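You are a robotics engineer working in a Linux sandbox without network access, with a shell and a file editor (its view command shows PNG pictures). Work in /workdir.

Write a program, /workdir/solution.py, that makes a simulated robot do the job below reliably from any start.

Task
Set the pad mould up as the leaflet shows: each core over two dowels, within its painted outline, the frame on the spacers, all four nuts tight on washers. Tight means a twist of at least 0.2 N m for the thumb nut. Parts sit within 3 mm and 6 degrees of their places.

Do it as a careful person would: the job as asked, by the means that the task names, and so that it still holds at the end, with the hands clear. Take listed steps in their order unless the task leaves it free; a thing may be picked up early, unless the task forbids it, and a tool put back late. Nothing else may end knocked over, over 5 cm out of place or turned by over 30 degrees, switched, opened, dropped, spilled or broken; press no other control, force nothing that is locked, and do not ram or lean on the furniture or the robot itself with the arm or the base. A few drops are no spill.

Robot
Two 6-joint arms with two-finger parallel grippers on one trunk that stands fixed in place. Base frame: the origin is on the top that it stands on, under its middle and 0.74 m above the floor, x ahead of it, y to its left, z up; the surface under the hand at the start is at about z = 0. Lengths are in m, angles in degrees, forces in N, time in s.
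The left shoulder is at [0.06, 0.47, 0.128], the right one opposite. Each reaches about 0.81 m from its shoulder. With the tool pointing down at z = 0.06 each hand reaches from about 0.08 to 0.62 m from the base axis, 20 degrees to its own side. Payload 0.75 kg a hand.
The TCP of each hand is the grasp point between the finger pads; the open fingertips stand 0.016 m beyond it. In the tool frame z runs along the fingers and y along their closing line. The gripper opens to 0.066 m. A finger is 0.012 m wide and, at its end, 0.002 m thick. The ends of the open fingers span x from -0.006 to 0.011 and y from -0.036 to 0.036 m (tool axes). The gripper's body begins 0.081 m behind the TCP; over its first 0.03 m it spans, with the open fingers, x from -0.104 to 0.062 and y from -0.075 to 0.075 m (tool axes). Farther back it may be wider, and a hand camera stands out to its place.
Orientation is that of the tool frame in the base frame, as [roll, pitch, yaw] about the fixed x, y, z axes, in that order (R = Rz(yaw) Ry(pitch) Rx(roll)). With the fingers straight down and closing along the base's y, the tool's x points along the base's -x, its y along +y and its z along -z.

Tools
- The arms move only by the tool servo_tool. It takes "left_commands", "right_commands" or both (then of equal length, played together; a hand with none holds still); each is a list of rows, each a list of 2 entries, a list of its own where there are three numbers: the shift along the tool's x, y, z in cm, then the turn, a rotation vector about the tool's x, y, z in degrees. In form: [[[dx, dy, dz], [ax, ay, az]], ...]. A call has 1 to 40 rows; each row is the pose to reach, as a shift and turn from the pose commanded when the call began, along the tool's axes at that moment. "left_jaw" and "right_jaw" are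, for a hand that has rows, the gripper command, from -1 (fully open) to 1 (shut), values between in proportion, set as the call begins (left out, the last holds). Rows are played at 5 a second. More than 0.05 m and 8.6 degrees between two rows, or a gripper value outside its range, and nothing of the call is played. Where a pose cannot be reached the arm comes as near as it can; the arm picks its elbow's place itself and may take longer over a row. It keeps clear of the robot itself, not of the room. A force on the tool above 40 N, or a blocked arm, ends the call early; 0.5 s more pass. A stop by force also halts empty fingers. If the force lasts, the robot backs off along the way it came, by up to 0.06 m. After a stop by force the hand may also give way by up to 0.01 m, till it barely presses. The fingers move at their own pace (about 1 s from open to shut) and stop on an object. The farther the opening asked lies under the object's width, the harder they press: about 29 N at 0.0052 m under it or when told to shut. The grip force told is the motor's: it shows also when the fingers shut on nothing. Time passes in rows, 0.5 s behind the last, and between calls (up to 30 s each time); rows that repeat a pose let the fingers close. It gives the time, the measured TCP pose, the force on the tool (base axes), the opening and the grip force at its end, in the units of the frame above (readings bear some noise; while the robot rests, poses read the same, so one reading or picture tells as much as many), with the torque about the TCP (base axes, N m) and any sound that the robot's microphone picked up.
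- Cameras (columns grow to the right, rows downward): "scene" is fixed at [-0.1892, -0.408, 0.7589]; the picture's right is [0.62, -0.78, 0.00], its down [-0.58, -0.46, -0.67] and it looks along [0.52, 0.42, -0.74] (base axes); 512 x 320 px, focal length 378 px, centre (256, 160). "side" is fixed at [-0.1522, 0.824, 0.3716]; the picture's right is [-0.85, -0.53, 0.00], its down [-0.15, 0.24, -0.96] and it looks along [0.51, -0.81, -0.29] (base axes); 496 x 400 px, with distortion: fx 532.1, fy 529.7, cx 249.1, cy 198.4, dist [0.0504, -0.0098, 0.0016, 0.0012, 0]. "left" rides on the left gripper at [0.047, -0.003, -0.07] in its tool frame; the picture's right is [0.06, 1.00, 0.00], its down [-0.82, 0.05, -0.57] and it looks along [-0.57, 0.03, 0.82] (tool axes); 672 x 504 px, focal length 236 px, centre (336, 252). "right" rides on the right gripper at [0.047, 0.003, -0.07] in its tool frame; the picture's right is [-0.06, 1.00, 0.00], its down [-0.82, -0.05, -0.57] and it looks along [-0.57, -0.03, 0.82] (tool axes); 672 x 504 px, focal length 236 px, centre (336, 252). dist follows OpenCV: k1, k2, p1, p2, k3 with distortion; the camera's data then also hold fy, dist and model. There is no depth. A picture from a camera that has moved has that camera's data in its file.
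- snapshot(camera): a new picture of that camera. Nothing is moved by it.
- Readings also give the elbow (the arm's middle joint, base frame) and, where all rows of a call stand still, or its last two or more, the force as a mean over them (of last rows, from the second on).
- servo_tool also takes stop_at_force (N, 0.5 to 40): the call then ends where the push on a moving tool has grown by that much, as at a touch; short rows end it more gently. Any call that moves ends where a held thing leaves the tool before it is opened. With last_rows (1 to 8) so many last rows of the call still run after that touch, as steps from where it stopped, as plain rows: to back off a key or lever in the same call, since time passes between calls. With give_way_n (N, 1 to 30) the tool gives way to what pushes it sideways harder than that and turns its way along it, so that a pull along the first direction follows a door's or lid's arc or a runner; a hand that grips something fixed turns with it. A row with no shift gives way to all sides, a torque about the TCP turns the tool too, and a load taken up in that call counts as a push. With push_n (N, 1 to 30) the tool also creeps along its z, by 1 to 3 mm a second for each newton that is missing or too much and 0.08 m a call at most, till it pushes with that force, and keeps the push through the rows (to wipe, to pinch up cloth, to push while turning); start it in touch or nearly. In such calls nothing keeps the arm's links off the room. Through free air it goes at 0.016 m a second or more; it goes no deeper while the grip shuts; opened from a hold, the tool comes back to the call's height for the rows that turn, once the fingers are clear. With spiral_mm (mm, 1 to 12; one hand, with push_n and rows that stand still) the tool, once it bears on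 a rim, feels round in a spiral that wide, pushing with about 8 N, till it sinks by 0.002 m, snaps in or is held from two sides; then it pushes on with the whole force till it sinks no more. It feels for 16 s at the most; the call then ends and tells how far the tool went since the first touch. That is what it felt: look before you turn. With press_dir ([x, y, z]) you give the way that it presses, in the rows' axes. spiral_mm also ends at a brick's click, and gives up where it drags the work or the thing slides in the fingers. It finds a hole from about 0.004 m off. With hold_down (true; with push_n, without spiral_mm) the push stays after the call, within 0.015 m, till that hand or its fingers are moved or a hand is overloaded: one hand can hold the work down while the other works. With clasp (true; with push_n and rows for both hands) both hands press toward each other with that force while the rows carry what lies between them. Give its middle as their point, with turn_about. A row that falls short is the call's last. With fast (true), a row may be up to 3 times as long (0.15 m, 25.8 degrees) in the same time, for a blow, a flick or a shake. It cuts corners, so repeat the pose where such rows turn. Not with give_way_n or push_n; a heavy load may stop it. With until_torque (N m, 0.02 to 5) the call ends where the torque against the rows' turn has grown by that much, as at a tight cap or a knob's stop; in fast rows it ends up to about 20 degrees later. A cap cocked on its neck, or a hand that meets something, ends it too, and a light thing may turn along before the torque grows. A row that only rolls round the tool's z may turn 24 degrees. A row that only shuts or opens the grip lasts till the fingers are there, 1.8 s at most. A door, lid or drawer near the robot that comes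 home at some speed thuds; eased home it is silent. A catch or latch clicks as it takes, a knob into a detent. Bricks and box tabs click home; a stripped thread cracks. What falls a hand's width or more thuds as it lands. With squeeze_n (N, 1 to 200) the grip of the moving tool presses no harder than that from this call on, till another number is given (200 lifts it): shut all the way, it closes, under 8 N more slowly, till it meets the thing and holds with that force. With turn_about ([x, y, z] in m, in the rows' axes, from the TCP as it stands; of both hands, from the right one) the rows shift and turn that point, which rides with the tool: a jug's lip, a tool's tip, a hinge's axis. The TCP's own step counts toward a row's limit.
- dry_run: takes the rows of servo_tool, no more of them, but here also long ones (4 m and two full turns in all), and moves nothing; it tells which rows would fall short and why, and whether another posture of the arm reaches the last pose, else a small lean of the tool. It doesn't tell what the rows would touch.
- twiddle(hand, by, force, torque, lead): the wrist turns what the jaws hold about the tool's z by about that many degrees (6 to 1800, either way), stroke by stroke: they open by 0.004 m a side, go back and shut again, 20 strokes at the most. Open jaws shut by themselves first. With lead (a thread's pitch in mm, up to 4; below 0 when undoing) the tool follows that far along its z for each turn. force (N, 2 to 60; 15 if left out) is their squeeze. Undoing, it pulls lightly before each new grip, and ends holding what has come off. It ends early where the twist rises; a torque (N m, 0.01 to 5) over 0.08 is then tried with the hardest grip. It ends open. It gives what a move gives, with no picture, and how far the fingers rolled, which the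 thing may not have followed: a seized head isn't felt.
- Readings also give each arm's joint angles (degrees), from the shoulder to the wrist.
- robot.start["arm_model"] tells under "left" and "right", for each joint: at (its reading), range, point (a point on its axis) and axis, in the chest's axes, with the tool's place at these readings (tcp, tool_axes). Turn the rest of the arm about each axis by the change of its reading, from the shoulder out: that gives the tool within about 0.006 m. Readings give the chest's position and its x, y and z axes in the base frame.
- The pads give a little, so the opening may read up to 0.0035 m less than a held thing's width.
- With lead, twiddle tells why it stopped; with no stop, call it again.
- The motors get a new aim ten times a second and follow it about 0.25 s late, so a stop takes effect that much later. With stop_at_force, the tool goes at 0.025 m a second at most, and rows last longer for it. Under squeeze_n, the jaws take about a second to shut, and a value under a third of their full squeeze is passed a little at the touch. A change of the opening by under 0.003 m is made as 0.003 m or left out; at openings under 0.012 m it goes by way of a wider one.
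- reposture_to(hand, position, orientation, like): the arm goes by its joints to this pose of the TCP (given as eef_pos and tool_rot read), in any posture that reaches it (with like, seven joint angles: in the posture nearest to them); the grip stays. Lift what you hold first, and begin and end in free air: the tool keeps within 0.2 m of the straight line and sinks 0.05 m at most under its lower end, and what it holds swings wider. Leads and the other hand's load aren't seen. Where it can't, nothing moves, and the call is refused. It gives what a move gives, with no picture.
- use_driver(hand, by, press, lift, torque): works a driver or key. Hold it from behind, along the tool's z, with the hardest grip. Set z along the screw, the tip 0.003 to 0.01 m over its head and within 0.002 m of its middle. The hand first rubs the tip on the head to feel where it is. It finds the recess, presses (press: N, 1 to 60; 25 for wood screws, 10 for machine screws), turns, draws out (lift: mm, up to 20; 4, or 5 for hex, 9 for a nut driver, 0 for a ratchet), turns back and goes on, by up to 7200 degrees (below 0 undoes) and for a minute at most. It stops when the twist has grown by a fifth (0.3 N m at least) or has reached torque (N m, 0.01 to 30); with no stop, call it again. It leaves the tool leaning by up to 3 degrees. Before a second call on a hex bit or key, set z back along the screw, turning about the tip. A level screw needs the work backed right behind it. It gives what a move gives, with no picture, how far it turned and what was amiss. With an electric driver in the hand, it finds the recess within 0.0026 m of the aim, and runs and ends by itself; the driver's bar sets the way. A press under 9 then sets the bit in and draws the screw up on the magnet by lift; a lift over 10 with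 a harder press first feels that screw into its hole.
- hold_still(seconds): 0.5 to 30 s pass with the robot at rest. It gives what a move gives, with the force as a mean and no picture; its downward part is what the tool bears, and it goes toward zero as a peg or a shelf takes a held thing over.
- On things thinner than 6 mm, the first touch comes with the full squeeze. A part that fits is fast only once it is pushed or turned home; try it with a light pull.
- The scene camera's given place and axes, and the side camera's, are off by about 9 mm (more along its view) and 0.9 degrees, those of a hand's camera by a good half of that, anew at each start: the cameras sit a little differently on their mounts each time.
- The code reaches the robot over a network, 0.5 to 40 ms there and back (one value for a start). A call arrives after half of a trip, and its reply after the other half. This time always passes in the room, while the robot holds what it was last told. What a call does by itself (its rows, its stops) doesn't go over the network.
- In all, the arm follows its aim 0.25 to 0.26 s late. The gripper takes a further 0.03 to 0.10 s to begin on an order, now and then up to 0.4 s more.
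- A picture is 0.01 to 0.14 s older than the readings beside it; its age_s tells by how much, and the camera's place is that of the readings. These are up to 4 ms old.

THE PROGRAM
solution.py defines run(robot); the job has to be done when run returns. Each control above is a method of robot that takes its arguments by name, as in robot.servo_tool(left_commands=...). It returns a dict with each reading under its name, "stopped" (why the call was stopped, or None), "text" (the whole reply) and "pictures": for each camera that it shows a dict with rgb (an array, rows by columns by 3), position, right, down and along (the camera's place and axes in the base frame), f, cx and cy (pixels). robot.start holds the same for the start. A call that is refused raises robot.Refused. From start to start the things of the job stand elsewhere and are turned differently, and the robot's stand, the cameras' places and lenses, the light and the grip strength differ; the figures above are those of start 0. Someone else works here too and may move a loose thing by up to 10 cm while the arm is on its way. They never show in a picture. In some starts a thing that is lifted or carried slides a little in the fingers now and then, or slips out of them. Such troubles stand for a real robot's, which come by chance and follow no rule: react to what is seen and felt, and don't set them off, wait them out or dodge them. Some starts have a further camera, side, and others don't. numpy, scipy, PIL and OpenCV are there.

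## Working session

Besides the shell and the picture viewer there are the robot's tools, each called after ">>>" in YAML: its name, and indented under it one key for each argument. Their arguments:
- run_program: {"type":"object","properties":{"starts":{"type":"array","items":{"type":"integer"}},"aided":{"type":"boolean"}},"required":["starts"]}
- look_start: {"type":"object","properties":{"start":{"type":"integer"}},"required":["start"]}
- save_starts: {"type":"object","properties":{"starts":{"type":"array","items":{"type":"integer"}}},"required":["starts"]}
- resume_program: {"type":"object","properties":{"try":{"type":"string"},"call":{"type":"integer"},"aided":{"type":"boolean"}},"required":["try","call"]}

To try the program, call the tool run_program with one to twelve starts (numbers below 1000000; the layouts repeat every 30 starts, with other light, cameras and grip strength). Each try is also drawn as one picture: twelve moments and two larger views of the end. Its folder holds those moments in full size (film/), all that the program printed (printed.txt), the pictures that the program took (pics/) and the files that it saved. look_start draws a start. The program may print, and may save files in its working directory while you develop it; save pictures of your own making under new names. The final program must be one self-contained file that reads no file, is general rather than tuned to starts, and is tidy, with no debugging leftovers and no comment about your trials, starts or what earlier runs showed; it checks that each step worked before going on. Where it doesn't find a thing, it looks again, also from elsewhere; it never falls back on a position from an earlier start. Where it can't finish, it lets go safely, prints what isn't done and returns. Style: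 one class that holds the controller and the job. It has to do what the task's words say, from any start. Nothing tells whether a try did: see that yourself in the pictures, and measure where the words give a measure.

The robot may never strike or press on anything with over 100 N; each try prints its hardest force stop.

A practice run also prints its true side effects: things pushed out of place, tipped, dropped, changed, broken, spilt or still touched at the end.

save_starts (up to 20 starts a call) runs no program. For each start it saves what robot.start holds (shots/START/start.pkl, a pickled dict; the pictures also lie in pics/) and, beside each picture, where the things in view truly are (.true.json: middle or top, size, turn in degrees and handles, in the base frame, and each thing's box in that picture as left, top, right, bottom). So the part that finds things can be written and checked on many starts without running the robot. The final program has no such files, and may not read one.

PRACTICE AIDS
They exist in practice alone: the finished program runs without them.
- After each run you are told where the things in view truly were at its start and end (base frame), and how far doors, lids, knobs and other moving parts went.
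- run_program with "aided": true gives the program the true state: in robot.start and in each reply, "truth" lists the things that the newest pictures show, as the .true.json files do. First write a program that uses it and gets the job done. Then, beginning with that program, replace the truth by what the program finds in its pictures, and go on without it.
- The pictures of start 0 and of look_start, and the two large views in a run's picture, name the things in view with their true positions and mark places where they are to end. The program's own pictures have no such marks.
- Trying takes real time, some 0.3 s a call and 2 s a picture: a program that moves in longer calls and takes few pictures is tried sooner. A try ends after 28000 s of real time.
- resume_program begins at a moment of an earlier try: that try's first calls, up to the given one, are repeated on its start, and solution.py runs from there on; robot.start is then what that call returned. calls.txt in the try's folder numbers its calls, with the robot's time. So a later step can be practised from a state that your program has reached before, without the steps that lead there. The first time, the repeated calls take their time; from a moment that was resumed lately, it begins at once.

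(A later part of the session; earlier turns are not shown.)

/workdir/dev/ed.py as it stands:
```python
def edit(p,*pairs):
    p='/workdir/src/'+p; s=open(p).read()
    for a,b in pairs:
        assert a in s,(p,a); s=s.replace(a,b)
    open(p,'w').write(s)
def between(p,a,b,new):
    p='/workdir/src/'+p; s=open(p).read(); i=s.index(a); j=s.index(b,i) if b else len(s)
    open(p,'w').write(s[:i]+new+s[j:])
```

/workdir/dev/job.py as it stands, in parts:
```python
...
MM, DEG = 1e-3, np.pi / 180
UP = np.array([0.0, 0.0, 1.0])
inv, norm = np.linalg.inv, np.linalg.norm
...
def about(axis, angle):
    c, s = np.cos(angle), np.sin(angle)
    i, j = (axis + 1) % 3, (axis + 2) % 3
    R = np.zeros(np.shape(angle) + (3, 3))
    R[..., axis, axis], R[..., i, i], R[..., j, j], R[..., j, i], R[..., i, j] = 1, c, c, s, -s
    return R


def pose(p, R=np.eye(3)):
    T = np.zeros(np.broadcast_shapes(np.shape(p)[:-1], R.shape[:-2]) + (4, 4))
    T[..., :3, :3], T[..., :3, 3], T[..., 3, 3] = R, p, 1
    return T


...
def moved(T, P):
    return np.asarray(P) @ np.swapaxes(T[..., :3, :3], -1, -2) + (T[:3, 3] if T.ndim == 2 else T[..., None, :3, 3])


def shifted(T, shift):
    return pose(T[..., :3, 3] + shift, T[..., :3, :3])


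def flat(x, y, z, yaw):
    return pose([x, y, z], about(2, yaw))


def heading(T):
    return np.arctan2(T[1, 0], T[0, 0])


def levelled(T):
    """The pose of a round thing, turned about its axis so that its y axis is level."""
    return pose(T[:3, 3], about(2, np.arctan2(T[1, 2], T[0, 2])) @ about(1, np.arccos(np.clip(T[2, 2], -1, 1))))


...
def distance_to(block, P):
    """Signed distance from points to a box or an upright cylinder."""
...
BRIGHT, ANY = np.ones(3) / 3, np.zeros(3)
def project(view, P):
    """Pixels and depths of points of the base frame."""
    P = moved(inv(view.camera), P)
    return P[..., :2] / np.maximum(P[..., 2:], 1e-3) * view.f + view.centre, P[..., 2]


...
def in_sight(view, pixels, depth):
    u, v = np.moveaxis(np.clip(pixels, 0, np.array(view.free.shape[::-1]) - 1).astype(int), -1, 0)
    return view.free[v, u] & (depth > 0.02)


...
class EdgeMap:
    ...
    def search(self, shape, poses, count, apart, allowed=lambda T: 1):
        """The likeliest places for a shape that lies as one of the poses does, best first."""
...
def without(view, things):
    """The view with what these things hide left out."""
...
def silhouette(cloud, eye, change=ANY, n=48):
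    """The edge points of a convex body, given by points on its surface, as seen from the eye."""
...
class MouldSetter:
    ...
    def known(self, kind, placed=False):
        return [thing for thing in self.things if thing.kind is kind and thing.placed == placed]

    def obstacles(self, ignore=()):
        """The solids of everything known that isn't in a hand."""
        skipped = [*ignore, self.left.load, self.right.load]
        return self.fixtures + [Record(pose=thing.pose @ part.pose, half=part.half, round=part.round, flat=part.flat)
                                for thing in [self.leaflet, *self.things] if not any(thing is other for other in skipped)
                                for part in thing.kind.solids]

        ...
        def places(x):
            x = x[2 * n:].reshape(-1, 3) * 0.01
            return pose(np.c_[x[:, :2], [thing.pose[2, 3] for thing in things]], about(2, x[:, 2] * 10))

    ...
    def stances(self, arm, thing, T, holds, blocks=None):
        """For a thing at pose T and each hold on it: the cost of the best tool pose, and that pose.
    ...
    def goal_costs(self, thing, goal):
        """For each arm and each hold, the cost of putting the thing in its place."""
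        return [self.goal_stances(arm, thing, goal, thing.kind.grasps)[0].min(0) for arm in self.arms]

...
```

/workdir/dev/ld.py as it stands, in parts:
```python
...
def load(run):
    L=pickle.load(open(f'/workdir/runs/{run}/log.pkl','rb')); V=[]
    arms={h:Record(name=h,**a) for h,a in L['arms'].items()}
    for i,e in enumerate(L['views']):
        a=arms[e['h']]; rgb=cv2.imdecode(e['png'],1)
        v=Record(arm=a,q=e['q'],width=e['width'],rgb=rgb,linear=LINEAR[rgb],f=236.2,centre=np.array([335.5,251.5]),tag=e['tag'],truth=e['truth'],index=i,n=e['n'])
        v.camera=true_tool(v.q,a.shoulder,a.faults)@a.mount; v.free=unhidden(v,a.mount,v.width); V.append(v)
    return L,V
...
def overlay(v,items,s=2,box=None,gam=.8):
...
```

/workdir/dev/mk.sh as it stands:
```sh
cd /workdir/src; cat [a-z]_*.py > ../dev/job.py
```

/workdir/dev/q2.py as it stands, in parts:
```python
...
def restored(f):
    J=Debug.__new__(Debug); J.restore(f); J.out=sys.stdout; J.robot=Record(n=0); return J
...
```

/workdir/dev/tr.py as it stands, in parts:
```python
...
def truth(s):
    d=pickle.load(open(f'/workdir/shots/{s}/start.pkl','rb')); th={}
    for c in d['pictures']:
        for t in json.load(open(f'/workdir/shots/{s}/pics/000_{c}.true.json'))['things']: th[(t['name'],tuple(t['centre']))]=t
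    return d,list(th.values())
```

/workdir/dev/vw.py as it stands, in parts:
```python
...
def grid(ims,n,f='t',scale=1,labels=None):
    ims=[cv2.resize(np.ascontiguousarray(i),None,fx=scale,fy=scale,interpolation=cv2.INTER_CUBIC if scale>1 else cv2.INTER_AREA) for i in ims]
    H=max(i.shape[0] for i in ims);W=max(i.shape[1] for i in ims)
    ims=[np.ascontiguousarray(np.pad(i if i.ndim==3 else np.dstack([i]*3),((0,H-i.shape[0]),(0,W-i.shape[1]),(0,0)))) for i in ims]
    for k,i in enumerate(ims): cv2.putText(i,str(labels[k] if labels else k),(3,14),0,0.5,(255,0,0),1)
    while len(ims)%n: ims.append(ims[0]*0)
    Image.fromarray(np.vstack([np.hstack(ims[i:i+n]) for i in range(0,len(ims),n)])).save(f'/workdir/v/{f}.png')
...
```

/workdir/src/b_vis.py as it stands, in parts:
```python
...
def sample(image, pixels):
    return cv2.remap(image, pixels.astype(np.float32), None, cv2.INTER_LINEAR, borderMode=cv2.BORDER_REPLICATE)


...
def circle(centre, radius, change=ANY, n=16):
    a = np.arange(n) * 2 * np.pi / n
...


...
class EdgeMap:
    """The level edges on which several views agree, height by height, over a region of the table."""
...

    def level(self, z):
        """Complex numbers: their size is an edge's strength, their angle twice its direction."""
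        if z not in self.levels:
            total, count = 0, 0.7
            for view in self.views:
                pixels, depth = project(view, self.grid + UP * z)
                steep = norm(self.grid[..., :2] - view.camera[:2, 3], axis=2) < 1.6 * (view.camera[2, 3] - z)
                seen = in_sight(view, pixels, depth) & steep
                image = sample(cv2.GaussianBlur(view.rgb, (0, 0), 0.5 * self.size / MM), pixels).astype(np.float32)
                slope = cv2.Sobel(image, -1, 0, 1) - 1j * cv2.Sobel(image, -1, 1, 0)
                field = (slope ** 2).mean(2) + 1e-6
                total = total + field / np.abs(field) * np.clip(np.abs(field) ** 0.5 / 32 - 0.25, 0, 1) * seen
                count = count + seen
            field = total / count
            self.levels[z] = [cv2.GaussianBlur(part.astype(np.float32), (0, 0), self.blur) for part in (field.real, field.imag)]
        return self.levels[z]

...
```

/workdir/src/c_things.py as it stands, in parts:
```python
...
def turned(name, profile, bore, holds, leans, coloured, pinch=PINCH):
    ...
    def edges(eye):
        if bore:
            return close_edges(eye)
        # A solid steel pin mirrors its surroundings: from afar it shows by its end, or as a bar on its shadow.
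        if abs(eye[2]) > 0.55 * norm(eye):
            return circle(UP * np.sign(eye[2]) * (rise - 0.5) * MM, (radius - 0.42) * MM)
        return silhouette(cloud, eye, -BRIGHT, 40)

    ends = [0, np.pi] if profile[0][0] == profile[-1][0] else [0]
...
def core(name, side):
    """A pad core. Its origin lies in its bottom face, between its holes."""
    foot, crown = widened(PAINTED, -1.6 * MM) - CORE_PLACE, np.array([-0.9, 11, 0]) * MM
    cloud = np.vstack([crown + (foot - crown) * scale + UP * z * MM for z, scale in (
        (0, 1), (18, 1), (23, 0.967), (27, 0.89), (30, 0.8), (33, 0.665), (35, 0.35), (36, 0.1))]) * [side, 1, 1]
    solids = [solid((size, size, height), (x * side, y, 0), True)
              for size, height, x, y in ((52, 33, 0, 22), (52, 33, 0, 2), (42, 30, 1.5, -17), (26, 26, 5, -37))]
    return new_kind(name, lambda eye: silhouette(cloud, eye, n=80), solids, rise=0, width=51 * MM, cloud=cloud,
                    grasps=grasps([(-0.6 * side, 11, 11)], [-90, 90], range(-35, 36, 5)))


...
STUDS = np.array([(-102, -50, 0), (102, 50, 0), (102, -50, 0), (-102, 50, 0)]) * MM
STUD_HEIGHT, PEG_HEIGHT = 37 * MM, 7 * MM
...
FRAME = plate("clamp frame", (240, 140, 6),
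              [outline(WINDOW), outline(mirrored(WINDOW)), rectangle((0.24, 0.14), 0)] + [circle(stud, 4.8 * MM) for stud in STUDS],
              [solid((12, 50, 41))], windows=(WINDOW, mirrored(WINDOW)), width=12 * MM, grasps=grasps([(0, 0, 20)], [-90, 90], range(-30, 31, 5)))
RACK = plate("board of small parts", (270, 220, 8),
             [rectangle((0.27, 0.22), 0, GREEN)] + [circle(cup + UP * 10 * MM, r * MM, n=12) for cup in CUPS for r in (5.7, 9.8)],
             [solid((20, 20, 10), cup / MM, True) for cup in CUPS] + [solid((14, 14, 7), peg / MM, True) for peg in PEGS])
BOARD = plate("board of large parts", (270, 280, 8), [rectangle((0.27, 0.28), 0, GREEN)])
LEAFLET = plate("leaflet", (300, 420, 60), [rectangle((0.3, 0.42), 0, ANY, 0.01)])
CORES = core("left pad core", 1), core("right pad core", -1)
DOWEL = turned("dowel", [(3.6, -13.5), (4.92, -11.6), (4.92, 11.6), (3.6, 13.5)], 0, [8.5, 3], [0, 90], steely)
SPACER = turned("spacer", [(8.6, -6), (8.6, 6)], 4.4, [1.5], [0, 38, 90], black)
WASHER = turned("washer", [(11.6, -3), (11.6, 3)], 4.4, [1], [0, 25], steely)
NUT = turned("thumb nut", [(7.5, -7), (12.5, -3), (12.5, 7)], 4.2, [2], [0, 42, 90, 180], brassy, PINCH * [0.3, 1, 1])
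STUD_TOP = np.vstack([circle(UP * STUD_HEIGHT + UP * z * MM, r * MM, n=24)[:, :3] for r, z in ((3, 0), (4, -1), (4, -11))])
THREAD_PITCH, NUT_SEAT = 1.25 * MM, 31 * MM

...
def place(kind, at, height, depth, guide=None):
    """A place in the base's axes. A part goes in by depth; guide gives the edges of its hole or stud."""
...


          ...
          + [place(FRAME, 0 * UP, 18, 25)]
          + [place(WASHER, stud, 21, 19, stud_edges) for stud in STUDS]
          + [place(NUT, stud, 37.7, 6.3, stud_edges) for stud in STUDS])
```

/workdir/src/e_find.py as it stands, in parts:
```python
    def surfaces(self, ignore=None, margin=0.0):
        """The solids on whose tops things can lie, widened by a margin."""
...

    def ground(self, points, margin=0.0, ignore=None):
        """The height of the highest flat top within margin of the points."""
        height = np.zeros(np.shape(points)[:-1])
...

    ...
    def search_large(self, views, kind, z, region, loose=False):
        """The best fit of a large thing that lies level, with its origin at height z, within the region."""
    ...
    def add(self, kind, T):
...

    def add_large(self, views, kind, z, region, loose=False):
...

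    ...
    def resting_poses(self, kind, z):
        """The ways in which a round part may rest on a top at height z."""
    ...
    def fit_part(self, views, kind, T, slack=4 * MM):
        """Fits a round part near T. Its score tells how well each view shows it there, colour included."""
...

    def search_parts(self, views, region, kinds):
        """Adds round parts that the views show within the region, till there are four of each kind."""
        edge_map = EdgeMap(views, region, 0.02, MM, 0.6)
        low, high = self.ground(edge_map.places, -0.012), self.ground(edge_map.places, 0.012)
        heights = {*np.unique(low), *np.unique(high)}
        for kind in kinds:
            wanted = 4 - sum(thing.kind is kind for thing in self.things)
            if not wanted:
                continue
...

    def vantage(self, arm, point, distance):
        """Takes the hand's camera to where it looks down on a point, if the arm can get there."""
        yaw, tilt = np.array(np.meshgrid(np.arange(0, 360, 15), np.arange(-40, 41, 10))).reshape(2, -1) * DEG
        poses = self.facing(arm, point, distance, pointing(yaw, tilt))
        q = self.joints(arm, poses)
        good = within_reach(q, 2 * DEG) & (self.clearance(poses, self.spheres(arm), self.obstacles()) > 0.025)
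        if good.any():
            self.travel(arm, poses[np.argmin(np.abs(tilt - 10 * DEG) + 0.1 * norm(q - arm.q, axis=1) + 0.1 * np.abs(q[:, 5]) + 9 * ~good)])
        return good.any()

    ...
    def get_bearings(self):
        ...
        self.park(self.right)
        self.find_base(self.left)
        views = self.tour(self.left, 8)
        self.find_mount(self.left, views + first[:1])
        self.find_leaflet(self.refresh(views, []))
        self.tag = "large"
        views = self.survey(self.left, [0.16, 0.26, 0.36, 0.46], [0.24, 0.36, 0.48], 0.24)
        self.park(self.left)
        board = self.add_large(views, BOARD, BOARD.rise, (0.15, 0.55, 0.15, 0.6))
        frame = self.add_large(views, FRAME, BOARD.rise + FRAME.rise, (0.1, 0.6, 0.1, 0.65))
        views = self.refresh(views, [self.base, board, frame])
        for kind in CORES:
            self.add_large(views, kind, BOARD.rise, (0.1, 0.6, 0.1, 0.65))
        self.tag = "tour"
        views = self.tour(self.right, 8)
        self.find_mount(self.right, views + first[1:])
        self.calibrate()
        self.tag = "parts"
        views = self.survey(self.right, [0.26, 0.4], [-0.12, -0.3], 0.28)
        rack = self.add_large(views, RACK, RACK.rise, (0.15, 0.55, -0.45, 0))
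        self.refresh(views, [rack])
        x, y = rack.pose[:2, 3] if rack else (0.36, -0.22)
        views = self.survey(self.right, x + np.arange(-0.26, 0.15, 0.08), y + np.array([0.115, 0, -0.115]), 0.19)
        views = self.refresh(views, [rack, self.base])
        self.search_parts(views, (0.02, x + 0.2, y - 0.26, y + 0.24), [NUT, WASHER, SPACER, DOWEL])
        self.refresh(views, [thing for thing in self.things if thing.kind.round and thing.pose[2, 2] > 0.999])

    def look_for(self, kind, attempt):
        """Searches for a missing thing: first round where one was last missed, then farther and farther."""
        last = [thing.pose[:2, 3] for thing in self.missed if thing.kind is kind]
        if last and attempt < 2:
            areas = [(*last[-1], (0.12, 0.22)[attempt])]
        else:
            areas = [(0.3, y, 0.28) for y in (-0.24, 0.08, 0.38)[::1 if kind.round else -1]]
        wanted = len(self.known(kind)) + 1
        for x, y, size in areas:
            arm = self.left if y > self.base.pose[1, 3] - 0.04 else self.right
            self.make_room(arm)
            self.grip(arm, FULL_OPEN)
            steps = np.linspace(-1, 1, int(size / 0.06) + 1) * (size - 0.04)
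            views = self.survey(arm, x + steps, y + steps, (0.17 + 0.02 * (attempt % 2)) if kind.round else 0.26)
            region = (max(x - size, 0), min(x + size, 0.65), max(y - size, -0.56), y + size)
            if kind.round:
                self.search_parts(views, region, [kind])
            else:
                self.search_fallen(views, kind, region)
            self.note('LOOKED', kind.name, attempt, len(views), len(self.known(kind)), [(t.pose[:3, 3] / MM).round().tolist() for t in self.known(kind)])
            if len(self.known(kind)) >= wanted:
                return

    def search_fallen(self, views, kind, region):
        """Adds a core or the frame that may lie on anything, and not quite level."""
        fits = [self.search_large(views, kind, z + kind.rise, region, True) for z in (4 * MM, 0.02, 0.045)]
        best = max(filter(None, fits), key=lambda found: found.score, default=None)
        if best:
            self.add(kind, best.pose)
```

```bash
cd /workdir/dev; cat q2.py; grep -v "sink\|mould \|guide" ../runs/022_start3/notes.txt | grep -v "no hand" | cut -c1-150; python3 - <<'E'
from q2 import *
for r in ('022_start3','022_start4'):
    J=restored(f'/workdir/runs/{r}/p3.pkl')
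    for t in J.things:
        if not t.kind.round: print(t.kind.name,t.pose[:3,3]*1e3,heading(t.pose)/DEG)
    for g in PLACES[4:6]:
      for t in J.known(g.kind):
        print(t.kind.name,'goal',J.goal_costs(t,g)); print('pick',[J.stances(a,t,t.pose,t.kind.grasps)[0].min(0) for a in J.arms])
E
```

```text
from ld import *
import sys,time
def restored(f):
    J=Debug.__new__(Debug); J.restore(f); J.out=sys.stdout; J.robot=Record(n=0); return J
if __name__=='__main__':
  for s in (1,5,23):
    J=restored(f'/workdir/runs/013_start{s}/s0.pkl')
    for kind,places,z,depth in ((DOWEL,HOLES,0,.014),(SPACER,STUDS,.006,.035),(WASHER,STUDS,.021,.017),(NUT,STUDS,.031,.011)):
      for p in places:
        t=time.time()
        goal=Record(pose=J.base.pose@pose(p+UP*z),depth=depth)
        try:
            arm,th,g,rest=J.plan([x for x in J.things if x.kind is kind],goal)
            print(s,kind.name,arm.name,np.round(th.pose[:3,3]*1000),'tilt %.0f'%(np.arccos(-g[2,2])/DEG),None if rest is None else np.round(rest[:3,3]*1000),[round(float(c.min()),1) for c in J.goal_costs(th,goal)],'%.1fs'%(time.time()-t))
            J.things=[x for x in J.things if x is not th]
        except Trouble as e: print(s,e)
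104 STATE s0.pkl
104 PICK dowel right [ 438.1 -181.8  21.5] tilt 20 
106   relocate dowel 0.38 [ 0.8 -1.3 -0. ]
112   at grasp [-0.1 -0.7 -0.7] width 8.6
113   in hand 0.68 [-0.9 -0. -0.1 0.  1.7 -0. ] w 8.6
116   in hand 0.75 [ 0.  0.1 -0.  0.  0.1 -0. ] w 8.6
126   over [0. 0. 0.] [ 0.1 0.5 -0.1]
132   seated dowel 0.65 [-0.  0.1 -0.2 -0.6 -0.3 -0. ]
132 STATE p0.pkl
132 PICK dowel right [ 378.3 -231.2  21.5] tilt 10 
134   relocate dowel 0.40 [-0.2 -1.2 0. ]
146   at grasp [0. 0.6 0.4] width 8.6
147   in hand 0.64 [-0.4 0.1 -0.  0.  0.9 -0. ] w 8.6
150   in hand 0.81 [ 0.1 -0.1 0.  0.1 0.4 -0. ] w 8.6
164   over [0. 0. 0.] [-0.2 -0.  0.5]
171   over [0. 0. 0.] [-1.  0.8 0.7]
177   seated dowel 0.62 [-0.3 -0.1 -0.2 -0.2 -0.7 -0. ]
177 STATE p1.pkl
177 PICK dowel right [ 322.1 -194.7  21.5] tilt 15 
179   relocate dowel 0.23 [-0. -0.1 -0. ]
189   at grasp [-0.5 0.4 -0.2] width 8.6
190   in hand 0.78 [-0. 0. -0. 0. 1. -0.] w 8.6
193   in hand 0.77 [ 0.1 0.  0. -0.  0.3 0. ] w 8.6
201   over [0. 0. 0.] [ 0.4 -0.1 -1.4]
207   seated dowel 0.65 [-0.1 0.1 -0.1 -0.7 -0.4 -0. ]
207 STATE p2.pkl
207 PICK dowel left [304.4 31.9 24.9] tilt 40 
210   relocate dowel 0.19 [-0.3 1.7 0. ]
221   at grasp [-0.4 0.3 0. ] width 0.0
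221 TROUBLE the fingers missed the dowel
243 LOOKED dowel 0 9 1 [[198.0, -58.0, 5.0]]
243 PICK dowel left [197.8 -58.3  4.9] tilt 40 
247   relocate dowel 0.14 [ 0.4 1.1 -0. ]
247 TROUBLE the dowel isn't where it was
267 LOOKED dowel 0 9 1 [[191.0, -57.0, 5.0]]
267 PICK dowel left [190.8 -56.8  4.9] tilt 40 
270   relocate dowel 0.31 [0.5 0.7 0. ]
281   at grasp [-0.4 -0.2 0.1] width 8.6
282   slide? 0.45 0.44 [ 0.1 0. -0.1 -0. -1.3 -0. ]
282   in hand 0.45 [ 0.1 0. -0.1 -0. -1.3 -0. ] w 8.6
285   in hand 0.83 [-0.2 0. -0.1 -0. -0.2 -0. ] w 8.6
297   over [0. 0. 0.] [ 0.4 -0.4 0.8]
304   over [0. 0. 0.] [-0.3 1. -0.4]
308   over [1.6 0. 0. ] [-0.3 -0.5 -0.4]
314   seated dowel 0.45 [-0.2 -0.1 0.  0. -0.5 0. ]
314 STATE p3.pkl
314 PICK left pad core left [208.6 316.9  8. ] tilt 5 
316   relocate left pad core 0.24 [0.2 0.8 0. ]
316 TROUBLE the left pad core isn't where it was
335 LOOKED left pad core 0 9 1 [[206.0, 318.0, 8.0]]
335 END a left pad core couldn't be put in
mould base [280.94  96.42  20.  ] -40.243344541548495
board of large parts [312.83 385.41   8.  ] 179.99903659546962
clamp frame [365.02 385.29  14.  ] -90.04628841560682
left pad core [208.58 316.85   8.  ] -32.79923027090253
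right pad core [226.71 454.26   8.  ] 0.383466671193209
board of small parts [ 307.69 -181.3     8.  ] -0.31154428137906376
left pad core goal [array([ inf,  inf, 4.64, 2.63, 1.46, 0.77, 0.39, 0.25, 0.3 , 0.49, 0.81, 1.37, 2.3 , 3.75,  inf, 7.3 , 4.37, 2.66, 1.68, 1.16, 0.8 , 0.56, 0.46, 0.55, 0.85, 1.41, 2.38,
       4.15,  inf,  inf]), array([inf, inf, inf, inf, inf, inf, inf, inf, inf, inf, inf, inf, inf, inf, inf, inf, inf, inf, inf, inf, inf, inf, inf, inf, inf, inf, inf, inf, inf, inf])]
pick [array([5.09, 4.26, 3.54, 2.91, 2.38, 1.95, 1.62, 1.41, 1.32, 1.37, 1.53, 1.84, 2.28, 2.87, 3.62, 4.2 , 3.43, 2.79, 2.29, 1.92, 1.67, 1.54, 1.52, 1.62, 1.83, 2.15, 2.58,
       3.12, 3.77, 4.54]), array([inf, inf, inf, inf, inf, inf, inf, inf, inf, inf, inf, inf, inf, inf, inf, inf, inf, inf, inf, inf, inf, inf, inf, inf, inf, inf, inf, inf, inf, inf])]
right pad core goal [array([ inf,  inf, 4.61, 2.62, 1.45, 0.77, 0.4 , 0.27, 0.33, 0.52, 0.84, 1.29, 1.88, 2.79, 4.41, 5.84, 3.52, 2.29, 1.58, 1.1 , 0.75, 0.53, 0.43, 0.53, 0.84, 1.42, 2.4 ,
       4.17,  inf,  inf]), array([ inf,  inf,  inf,  inf,  inf,  inf,  inf,  inf,  inf, 1.65, 1.73, 1.99, 2.53, 3.4 , 4.93, 5.39, 3.09, 1.87, 1.17, 0.71, 0.8 ,  inf,  inf,  inf,  inf,  inf,  inf,
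        inf,  inf,  inf])]
pick [array([ inf,  inf,  inf,  inf,  inf,  inf,  inf,  inf,  inf,  inf,  inf,  inf,  inf,  inf, 5.55, 5.72,  inf,  inf,  inf,  inf,  inf,  inf,  inf,  inf,  inf,  inf,  inf,
        inf,  inf,  inf]), array([inf, inf, inf, inf, inf, inf, inf, inf, inf, inf, inf, inf, inf, inf, inf, inf, inf, inf, inf, inf, inf, inf, inf, inf, inf, inf, inf, inf, inf, inf])]
mould base [298.9   97.27  20.  ] -75.01994242233307
board of large parts [310.2  393.29   8.  ] 179.4110626720855
clamp frame [298.65  95.77  14.  ] -74.95911524653495
left pad core [224.55 327.56   8.  ] 179.85749652311839
right pad core [246.76 468.61   8.  ] 178.99858942470883
board of small parts [ 304.48 -181.95    8.  ] -0.5740292718860303
left pad core goal [array([inf, inf, inf, inf, inf, inf, inf, inf, inf, inf, inf, inf, inf, inf, inf, inf, inf, inf, inf, inf, inf, inf, inf, inf, inf, inf, inf, inf, inf, inf]), array([inf, inf, inf, inf, inf, inf, inf, inf, inf, inf, inf, inf, inf, inf, inf, inf, inf, inf, inf, inf, inf, inf, inf, inf, inf, inf, inf, inf, inf, inf])]
pick [array([4.07, 3.2 , 2.46, 1.86, 1.45, 1.24, 1.23, 1.4 , 1.77, 2.31,  inf,  inf,  inf,  inf,  inf,  inf,  inf,  inf,  inf,  inf, 1.95, 1.32, 0.88, 0.66, 0.63, 0.82, 1.21,
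       1.79, 3.43,  inf]), array([inf, inf, inf, inf, inf, inf, inf, inf, inf, inf, inf, inf, inf, inf, inf, inf, inf, inf, inf, inf, inf, inf, inf, inf, inf, inf, inf, inf, inf, inf])]
right pad core goal [array([inf, inf, inf, inf, inf, inf, inf, inf, inf, inf, inf, inf, inf, inf, inf, inf, inf, inf, inf, inf, inf, inf, inf, inf, inf, inf, inf, inf, inf, inf]), array([inf, inf, inf, inf, inf, inf, inf, inf, inf, inf, inf, inf, inf, inf, inf, inf, inf, inf, inf, inf, inf, inf, inf, inf, inf, inf, inf, inf, inf, inf])]
pick [array([5.13, 4.34, 3.74, 3.26, 2.89,  inf,  inf,  inf,  inf,  inf,  inf,  inf, 3.54, 4.11, 4.8 , 5.45, 4.71,  inf,  inf,  inf,  inf,  inf,  inf,  inf,  inf, 2.59, 2.88,
       3.29, 3.82, 5.04]), array([inf, inf, inf, inf, inf, inf, inf, inf, inf, inf, inf, inf, inf, inf, inf, inf, inf, inf, inf, inf, inf, inf, inf, inf, inf, inf, inf, inf, inf, inf])]
```

```bash
cd /workdir/dev; ls ../shots | wc -l; python3 - <<'E'
from ld import *
L,V=load('022_start3')
ims=[]
for v,e in zip(V,L['views']):
    if v.n in (179,210,247,270,316):
        T=e['items'][-1][0]; big=v.n==316
        for it in ([],e['items'][-1:]): ims.append(overlay(v,it,1 if big else 4,(T[:3,3],128 if big else 32)))
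grid(ims,4,'t')
E
```

```text
30
```

View /workdir/v/t.png

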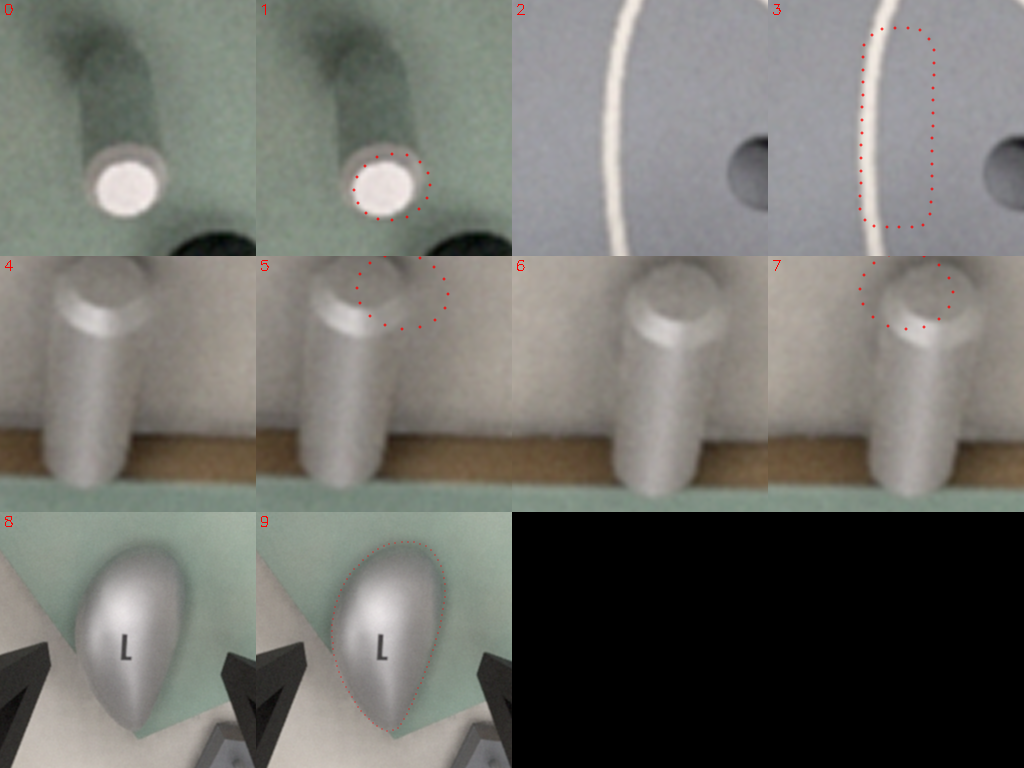

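```bash
cd /workdir/dev; ls -l --time-style=full-iso ../runs/022_start*/notes.txt ../runs/022_start*/solution.py | cut -c30-; cat tr.py; python3 - <<'E'
import json,glob,numpy as np
for s in range(30):
    T={}
    for f in glob.glob(f'/workdir/shots/{s}/pics/*.true.json'):
        for t in json.load(open(f))['things']: T[(t['name'],tuple(t['centre']))]=t
    out=[]
    for t in T.values():
        if ('dowel' in t['name'] or 'spacer' in t['name'] or 'washer' in t['name'] or 'nut' in t['name']) and t['tilt']>3: out.append('%s%d(%d,%d,%d)'%(t['name'][:1] if 'thi' not in t['name'] and 'thu' not in t['name'] else t['name'][6],t['tilt'],*np.array(t['centre'])*1000))
    c=[(round(t['centre'][0]*1e3),round(t['centre'][1]*1e3),int(t['yaw'])) for t in T.values() if 'pad core' in t['name']]
    print(s,' '.join(out),c)
E
```

```text
9 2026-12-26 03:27:00.472392444 +0000 ../runs/022_start2/notes.txt
6 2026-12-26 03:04:55.458588882 +0000 ../runs/022_start2/solution.py
3 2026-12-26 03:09:34.765719765 +0000 ../runs/022_start3/notes.txt
6 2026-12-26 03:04:53.863202705 +0000 ../runs/022_start3/solution.py
5 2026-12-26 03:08:25.473716452 +0000 ../runs/022_start4/notes.txt
6 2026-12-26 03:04:54.462061347 +0000 ../runs/022_start4/solution.py
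import pickle, numpy as np, json
def truth(s):
    d=pickle.load(open(f'/workdir/shots/{s}/start.pkl','rb')); th={}
    for c in d['pictures']:
        for t in json.load(open(f'/workdir/shots/{s}/pics/000_{c}.true.json'))['things']: th[(t['name'],tuple(t['centre']))]=t
    return d,list(th.values())
0 s34(390,-62,10) d90(328,-312,5) s90(508,-209,8) [(270, 271, -7), (263, 403, -132)]
1 d90(206,-110,5) s90(361,-53,8) [(269, 327, -180), (229, 494, -100)]
2  [(286, 319, 175), (277, 476, 13)]
3 d90(191,-56,5) [(202, 317, -32), (221, 454, 0)]
4 s90(391,-61,8) [(219, 327, -180), (240, 468, 179)]
5  [(276, 219, -178), (245, 381, -107)]
6 d90(478,-56,5) [(241, 320, 176), (238, 459, 10)]
7 d90(456,-187,5) s34(449,-154,10) [(204, 283, 2), (221, 456, -2)]
8 s90(409,-54,8) s90(508,-285,8) [(230, 291, -73), (240, 431, -116)]
9 d90(500,-75,5) [(246, 325, -18), (270, 480, -132)]
10 d90(292,-53,5) s34(211,-81,9) [(268, 325, -179), (258, 444, 106)]
11 s42(394,-298,10) [(262, 292, -94), (261, 490, 135)]
12 s90(458,-52,8) [(274, 313, -180), (236, 437, -173)]
13  [(264, 229, -87), (248, 320, -109)]
14 s90(371,-49,8) s90(206,-73,8) s90(505,-242,8) s90(506,-184,8) [(269, 327, -180), (244, 472, 132)]
15 s30(309,-60,9) [(269, 327, -180), (241, 431, -82)]
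16 n46(272,-63,11) [(266, 265, 99), (257, 402, 56)]
17 s90(468,-54,8) [(261, 294, -127), (248, 490, -111)]
18 d90(443,-304,5) s90(500,-243,8) [(276, 328, -177), (269, 463, 3)]
19 d90(508,-275,5) d81(504,-102,9) [(261, 308, 128), (228, 479, -128)]
20 d90(504,-269,5) [(267, 332, 177), (231, 446, -64)]
21  [(268, 318, 178), (251, 485, -76)]
22 s90(180,-52,8) [(177, 311, -64), (216, 457, 1)]
23 d90(409,-49,5) [(238, 312, -171), (221, 485, -133)]
24 s35(404,-298,10) [(264, 289, 18), (239, 455, 110)]
25 s31(487,-349,10) d90(507,-199,5) [(265, 280, 179), (236, 406, -140)]
26 s90(487,-301,8) s90(499,-56,8) d90(450,-304,5) [(261, 306, 97), (256, 443, 165)]
27 d90(504,-144,5) s90(502,-296,8) [(265, 304, -7), (252, 459, 147)]
28  [(235, 308, -37), (249, 479, 96)]
29 d90(357,-307,5) d90(504,-88,5) s90(446,-300,8) [(256, 298, 53), (269, 463, 0)]
```

```bash
cd /workdir/dev; ls ../runs | tr '\n' ' '; cat > q9.py <<'E'
from ld import *
from tr import truth
def offset(L,s):
    th=truth(s)[1]; b=[t for t in th if t['name']=='mould base'][0]
    return np.r_[L['base'][:2,3]-b['centre'][:2],0],th
if __name__=='__main__':
  ims=[]
  for run in sys.argv[1:]:
    s=int(run.split('start')[1])%30; L,V=load(run); d,th=offset(L,s)
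    for t in th:
        if 'dowel' in t['name'] and t['tilt']>3:
            c=np.array(t['centre'])+d
            W=sorted([v for v in V if v.tag=='parts' and in_sight(v,*project(v,c))],key=lambda v:norm(v.camera[:3,3]-c))[:6]
            ims+=[overlay(v,[],3,(c,28),1) for v in W]+[np.zeros((168,168,3),np.uint8)]*(6-len(W))
  grid(ims,6,'t')
E
python3 q9.py 013_start1 013_start23 022_start3
```

```text
003_start0 004_start0 004_start4 005_start12 005_start15 005_start7 006_start15 007_start0 008_start0 008_start15 009_start0 010_start0 011_start0 011_start15 012_start1 012_start17 012_start2 012_start22 012_start23 012_start3 012_start5 012_start9 013_start1 013_start23 013_start5 014_start1 015_start1 016_start1 017_start1 018_start1 019_start1 020_start5 021_start2 021_start5 022_start2 022_start3 022_start4 023_start2 024_start2 025_start2 
```

View /workdir/v/t.png

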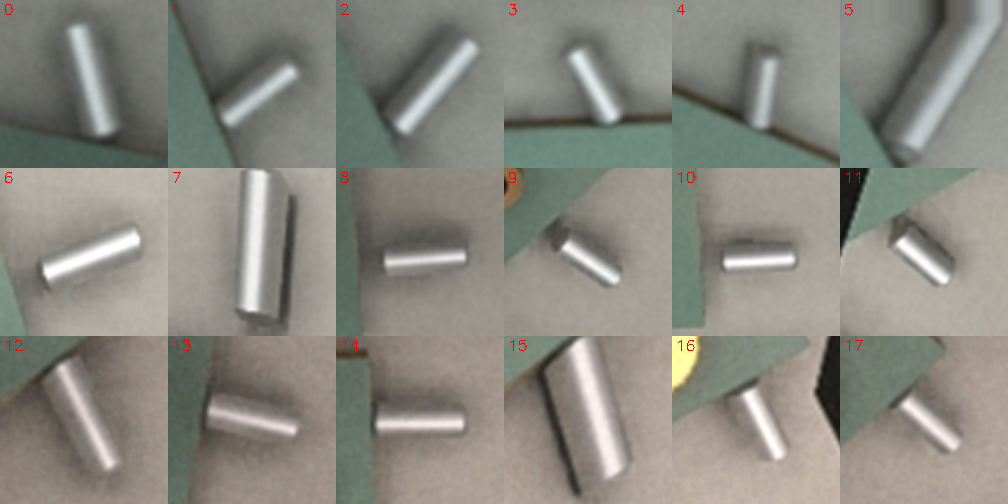

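```bash
cd /workdir/dev; python3 - <<'E'
from ed import *
edit('b_vis.py',('''                pixels, depth = project(view, self.grid + UP * z)
                steep = norm(self.grid[..., :2] - view.camera[:2, 3], axis=2) < 1.6 * (view.camera[2, 3] - z)
                seen = in_sight(view, pixels, depth) & steep
                image = sample(cv2.GaussianBlur(view.rgb, (0, 0), 0.5 * self.size / MM), pixels).astype(np.float32)
                slope =''','''                image, seen = self.from_above(view, z)
                slope ='''),
('''    def level(self, z):
''','''    def from_above(self, view, z):
        """What the view shows at each point of the grid at height z, and whether it shows that point well."""
        pixels, depth = project(view, self.grid + UP * z)
        steep = norm(self.grid[..., :2] - view.camera[:2, 3], axis=2) < 1.6 * (view.camera[2, 3] - z)
        image = sample(cv2.GaussianBlur(view.rgb, (0, 0), 0.5 * self.size / MM), pixels).astype(np.float32)
        return image, in_sight(view, pixels, depth) & steep

    def streaks(self, z, count, allowed=1):
        """Poses of lying pins at height z, best first, each with how much its bright streak stands out."""
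        total, weight = 0, 0.3
        for view in self.views:
            image, seen = self.from_above(view, z)
            shade, seen = np.log(image.mean(2) + 20), seen.astype(np.float32)
            around = cv2.GaussianBlur(shade * seen, (0, 0), 12) / (cv2.GaussianBlur(seen, (0, 0), 12) + 1e-6)
            total, weight = total + (shade - around) * seen, weight + seen
        yaws, cells, scores = np.arange(0, 180, 10) * DEG, (self.places - self.grid[0, 0])[..., :2] / self.size, []
        for yaw in yaws:
            axes = about(2, yaw)[:2, :2]
            kernel = np.exp(-(((np.mgrid[-7:8, -7:8].T @ axes) / [5, 1.5]) ** 4).sum(2))
            shade = cv2.filter2D(total / weight, -1, kernel / kernel.sum())
            steps = [sample(shade, cells + axes @ [a, 0]) - sample(shade, cells + axes @ beside)
                     for a in (-6, 6) for beside in ([a, 5], [a, -5], [3 * a, 0])]
            scores.append(0.8 * np.min(steps, 0) + 0.2 * np.minimum(steps, 2 * np.min(steps, 0)).mean(0))
        score, found = (np.max(scores, 0) * allowed).astype(np.float32), []
        for _ in range(count):
            _, best, _, (u, v) = cv2.minMaxLoc(score)
            yaw = yaws[np.argmax([one[v, u] for one in scores])]
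            found.append((best, pose(self.places[v, u] + UP * z, about(2, yaw) @ about(1, np.pi / 2))))
            cv2.circle(score, (u, v), 12, 0, -1)
        return found

    def level(self, z):
'''))
E
cd ..; sh dev/mk.sh; cd dev; cat > q10.py <<'E'
from q9 import *
for run in sys.argv[1:]:
    s=int(run.split('start')[1])%30; L,V=load(run); d,th=offset(L,s)
    W=[v for v in V if v.tag=='parts'][4:]
    t0=time.time(); E=EdgeMap(W,(0.02,.56,-.47,.05),0.02,MM,.6)
    print(run,[(np.array(t['centre'])*1e3+d*1e3).round().tolist() for t in th if 'dowel' in t['name'] and t['tilt']>3])
    for z in (.007,.015,.027): print('   ',' '.join('%.2f(%d,%d)'%(b,*T[:2,3]*1e3) for b,T in E.streaks(z,5)))
print(time.time()-t0)
E
python3 q10.py 013_start1 013_start23 022_start3 022_start2 022_start4 013_start5
```

```text
013_start1 [[211.0, -113.0, 5.0]]
    0.40(210,-109) 0.17(20,42) 0.16(20,5) 0.12(354,36) 0.12(379,37)
    0.21(367,33) 0.18(26,36) 0.18(24,-1) 0.18(347,33) 0.16(390,46)
    0.30(387,47) 0.22(380,37) 0.19(29,-13) 0.18(364,27) 0.17(31,22)
013_start23 [[406.0, -46.0, 5.0]]
    0.33(407,-44) 0.15(20,45) 0.15(201,44) 0.13(214,41) 0.12(240,43)
    0.27(235,33) 0.24(171,47) 0.21(22,47) 0.17(21,6) 0.17(243,48)
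    0.22(539,12) 0.21(228,20) 0.21(22,48) 0.16(216,19) 0.15(385,-205)
022_start3 [[195.0, -57.0, 5.0]]
    0.32(194,-55) 0.12(560,5) 0.12(475,22) 0.12(25,7) 0.11(475,-4)
    0.18(292,32) 0.13(305,32) 0.13(473,-13) 0.11(29,12) 0.11(473,49)
    0.14(488,39) 0.13(33,1) 0.13(192,-174) 0.13(213,-109) 0.13(276,-202)
022_start2 []
    0.14(518,32) 0.12(518,19) 0.11(555,49) 0.11(518,45) 0.10(257,31)
    0.16(516,22) 0.16(271,28) 0.15(20,6) 0.14(288,35) 0.13(516,9)
    0.31(25,24) 0.25(23,-12) 0.22(256,46) 0.20(29,0) 0.15(535,38)
022_start4 []
    0.18(322,31) 0.15(473,-31) 0.15(474,32) 0.14(23,11) 0.13(473,-18)
    0.20(325,28) 0.19(165,-222) 0.19(313,27) 0.15(550,22) 0.14(472,40)
    0.22(311,49) 0.14(487,14) 0.14(495,23) 0.13(271,-203) 0.13(432,-143)
013_start5 []
    0.16(193,-9) 0.14(521,-94) 0.14(225,43) 0.13(137,43) 0.13(200,37)
    0.27(166,17) 0.25(170,36) 0.23(170,0) 0.23(175,47) 0.22(292,4)
    0.30(196,12) 0.28(284,42) 0.24(22,-1) 0.22(183,45) 0.22(169,21)
4.719634294509888
```

```bash
cd /workdir/dev; python3 - <<'E'
from ed import *
edit('c_things.py',('''        # A solid steel pin mirrors its surroundings: from afar it shows by its end, or as a bar on its shadow.
        if abs(eye[2]) > 0.55 * norm(eye):
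            return circle(UP * np.sign(eye[2]) * (rise - 0.5) * MM, (radius - 0.42) * MM)
        return silhouette(cloud, eye, -BRIGHT, 40)
''','''        # A solid steel pin mirrors its surroundings: from afar only its end shows well.
        return circle(UP * np.sign(eye[2]) * (rise - 0.5) * MM, (radius - 0.42) * MM)
'''),
('0, [8.5, 3], [0, 90], steely','0, [8.5, 3], [0], steely'),
('range(-35, 36, 5)','range(-45, 46, 5)'),
('THREAD_PITCH, NUT_SEAT = 1.25 * MM, 31 * MM','THREAD_PITCH, NUT_SEAT = 1.25 * MM, 30.4 * MM'),
('place(WASHER, stud, 21, 19, stud_edges)','place(WASHER, stud, 20.6, 19.4, stud_edges)'))
between('e_find.py','    def search_parts(','    def vantage(','''    def unmasked(self, view, things):
        """The view without the things, and without the parts of the studs that stand free."""
        cloud = np.vstack([circle(UP * z, 4 * MM)[:, :3] for z in (18 * MM * bool(self.known(FRAME, True)), STUD_HEIGHT)])
        return without(view, things + [Record(kind=Record(cloud=cloud + stud, windows=()), pose=self.base.pose) for stud in STUDS])

    def search_parts(self, views, region, kind):
        """Adds round parts that the views show within the region, till there are four of the kind."""
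        views = [self.unmasked(view, [thing for thing in self.things if thing.kind.round or thing.kind in CORES]) for view in views]
        edge_map = EdgeMap(views, region, 0.025, MM, 0.6)
        low, high = self.ground(edge_map.places, -0.012), self.ground(edge_map.places, 0.012)
        heights, lift = {*np.unique(low), *np.unique(high)}, PEG_HEIGHT * (kind is WASHER)
        free = np.ones(low.shape, np.uint8)
        for part in self.obstacles():
            if part.round and not (kind is WASHER and part.half[0] < 8 * MM):
                middle = (part.pose[:2, 3] - edge_map.places[0, 0, :2]) / MM
                cv2.circle(free, middle.astype(int).tolist(), int(min(part.half[0], 2 * part.half[2]) / MM + 3), 0, -1)
        behind = moved(inv(self.leaflet.pose), edge_map.places)
        free &= (behind[..., 2] > 0) | (np.abs(behind[..., 1]) > LEAFLET.size[1] / 2)

        def allowed(T):
            bottom = moved(T, kind.cloud)[:, 2].min()
            return free * (bottom > low - 2 * MM) * (bottom < high + lift + 2 * MM)

        poses = [T for z in heights | {RACK.size[2] + lift} for T in self.resting_poses(kind, z)]
        fits = [self.fit_part(views, kind, T) for lean in kind.leans for T in edge_map.search(
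            kind.edges, [T for T in poses if abs(T[2, 2] - np.cos(lean)) < 0.01], 20, 0.8 * kind.radius, allowed)]
        if kind is DOWEL:
            fits += [Record(pose=shifted(T, -UP * 2 * MM), score=1.6 * contrast) for z in heights for contrast, T in edge_map.streaks(
                z + 7 * MM, 4, free * (self.ground(edge_map.places, -4 * MM) == z))]
        for found in fits:
            found.score *= 0.75 ** sum(norm((found.pose - thing.pose)[:3, 3]) < 4 * MM for thing in self.missed)
        for found in sorted(fits, key=lambda found: -found.score):
            gap = min(distance_to(part, found.pose[:3, 3]) for part in self.obstacles())
            if sum(thing.kind is kind for thing in self.things) < 4 and found.score > 0.25 and gap > 2 * MM:
                self.add(kind, levelled(found.pose)).score = found.score

''')
edit('e_find.py',('''        self.search_parts(views, (0.02, x + 0.2, y - 0.26, y + 0.24), [NUT, WASHER, SPACER, DOWEL])
''','''        for kind in NUT, WASHER, SPACER, DOWEL:
            self.search_parts(views, (0.02, x + 0.2, y - 0.26, y + 0.24), kind)
'''),('self.search_parts(views, region, [kind])','self.search_parts(views, region, kind)'),
('''        board = self.add_large(views, BOARD, BOARD.rise, (0.15, 0.55, 0.15, 0.6))
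        frame = self.add_large(views, FRAME, BOARD.rise + FRAME.rise, (0.1, 0.6, 0.1, 0.65))
''','''        aside = [without(view, [self.base]) for view in views]
        board = self.add_large(aside, BOARD, BOARD.rise, (0.15, 0.55, 0.15, 0.6))
        frame = self.add_large(aside, FRAME, BOARD.rise + FRAME.rise, (0.1, 0.6, 0.1, 0.65))
'''),
('''            self.add_large(views, kind, BOARD.rise, (0.1, 0.6, 0.1, 0.65))
''','''            self.add_large([without(view, [self.base]) for view in views], kind, BOARD.rise, (0.1, 0.6, 0.1, 0.65))
'''))
between('e_find.py','    def search_fallen(',None,'''    def search_fallen(self, views, kind, region):
        """Adds a core or the frame that may lie on anything, and not quite level."""
        views = [self.unmasked(view, [thing for thing in self.things if thing.kind in (*CORES, FRAME)]) for view in views]
        if kind is FRAME:
            views = [without(view, [self.base]) for view in views]
        fits = []
        for z in {top.pose[2, 3] + top.half[2] for top in self.surfaces()}:
            level, loose = (self.search_large(views, kind, z + kind.rise, region, loose) for loose in (False, True))
            if level and abs(self.ground(level.pose[:3, 3], -0.01) - z) < MM:
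                fits.append((level.score + 0.1, flat(*level.pose[:2, 3], z + kind.rise, heading(level.pose))))
            if loose:
                fits.append((loose.score, loose.pose))
        if fits:
            self.add(kind, max(fits, key=lambda found: found[0])[1])
''')
E
cd ..; sh dev/mk.sh; cd dev; cat > q11.py <<'E'
from q2 import *
from q9 import offset
def redo(run):
    L,V=load(run); J=restored(f'/workdir/runs/{run}/s0.pkl'); s=int(run.split('start')[1])%30; d,th=offset(L,s)
    W=[v for v in V if v.tag=='parts'][4:]
    J.things=[t for t in J.things if not t.kind.round]; x,y=J.known(RACK)[0].pose[:2,3]; J.missed=[]
    t0=time.time()
    for kind in NUT,WASHER,SPACER,DOWEL: J.search_parts(W,(0.02,x+.2,y-.26,y+.24),kind)
    out=[]
    for t in J.things:
        if t.kind.round:
            c=[(norm(t.pose[:3,3]-d-u['centre']),u) for u in th if t.kind.name in u['name']]; e,u=min(c,key=lambda c:c[0]) if c else (9,None)
            out.append('%s%.2f%s%s'%(t.kind.name[0],t.score,'/%d'%(np.arccos(t.pose[2,2])/DEG) if t.pose[2,2]<.99 else '','' if e<.006 else '?%d'%(e*1e3) if e<.03 else '(%d,%d)'%tuple(t.pose[:2,3]*1e3) if t.kind is not NUT else ''))
    print(run,'%.0fs'%(time.time()-t0),' '.join(out))
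if __name__=='__main__':
  for run in sys.argv[1:]: redo(run)
E
python3 q11.py 013_start1 013_start23 022_start3 022_start2 022_start4 021_start5
```

```text
013_start1 45s t0.60 t0.50 t0.40/17 t0.37 w0.73 w0.70 w0.69 w0.65 s0.68/89 s0.64 s0.63 s0.57 d0.63/90 d0.44/90(386,52) d0.41 d0.41
013_start23 41s t0.60 t0.58 t0.57 t0.50 w0.74 w0.63 w0.57 w0.54 s0.67 s0.60 s0.57 s0.55 d0.52/90 d0.48 d0.45 d0.44
022_start3 40s t0.65 t0.63 t0.61 t0.58 w0.75 w0.73 w0.69 w0.69 s0.66 s0.63 s0.55 s0.50 d0.51/90 d0.42 d0.41 d0.32
022_start2 44s t0.63 t0.63 t0.57 t0.54 w0.74 w0.71 w0.69 w0.67 s0.63 s0.63 s0.60 s0.54 d0.43 d0.42 d0.40 d0.34
022_start4 45s t0.67 t0.59 t0.59 t0.51/14 w0.75 w0.73 w0.67 w0.67 s0.67 s0.67 s0.65/90 s0.55 d0.43 d0.42 d0.41 d0.41
021_start5 43s t0.60 t0.59 t0.51/52 t0.41 w0.75 w0.68 w0.68 w0.67 s0.64 s0.59 s0.58 s0.58 d0.50 d0.49 d0.44 d0.39
```

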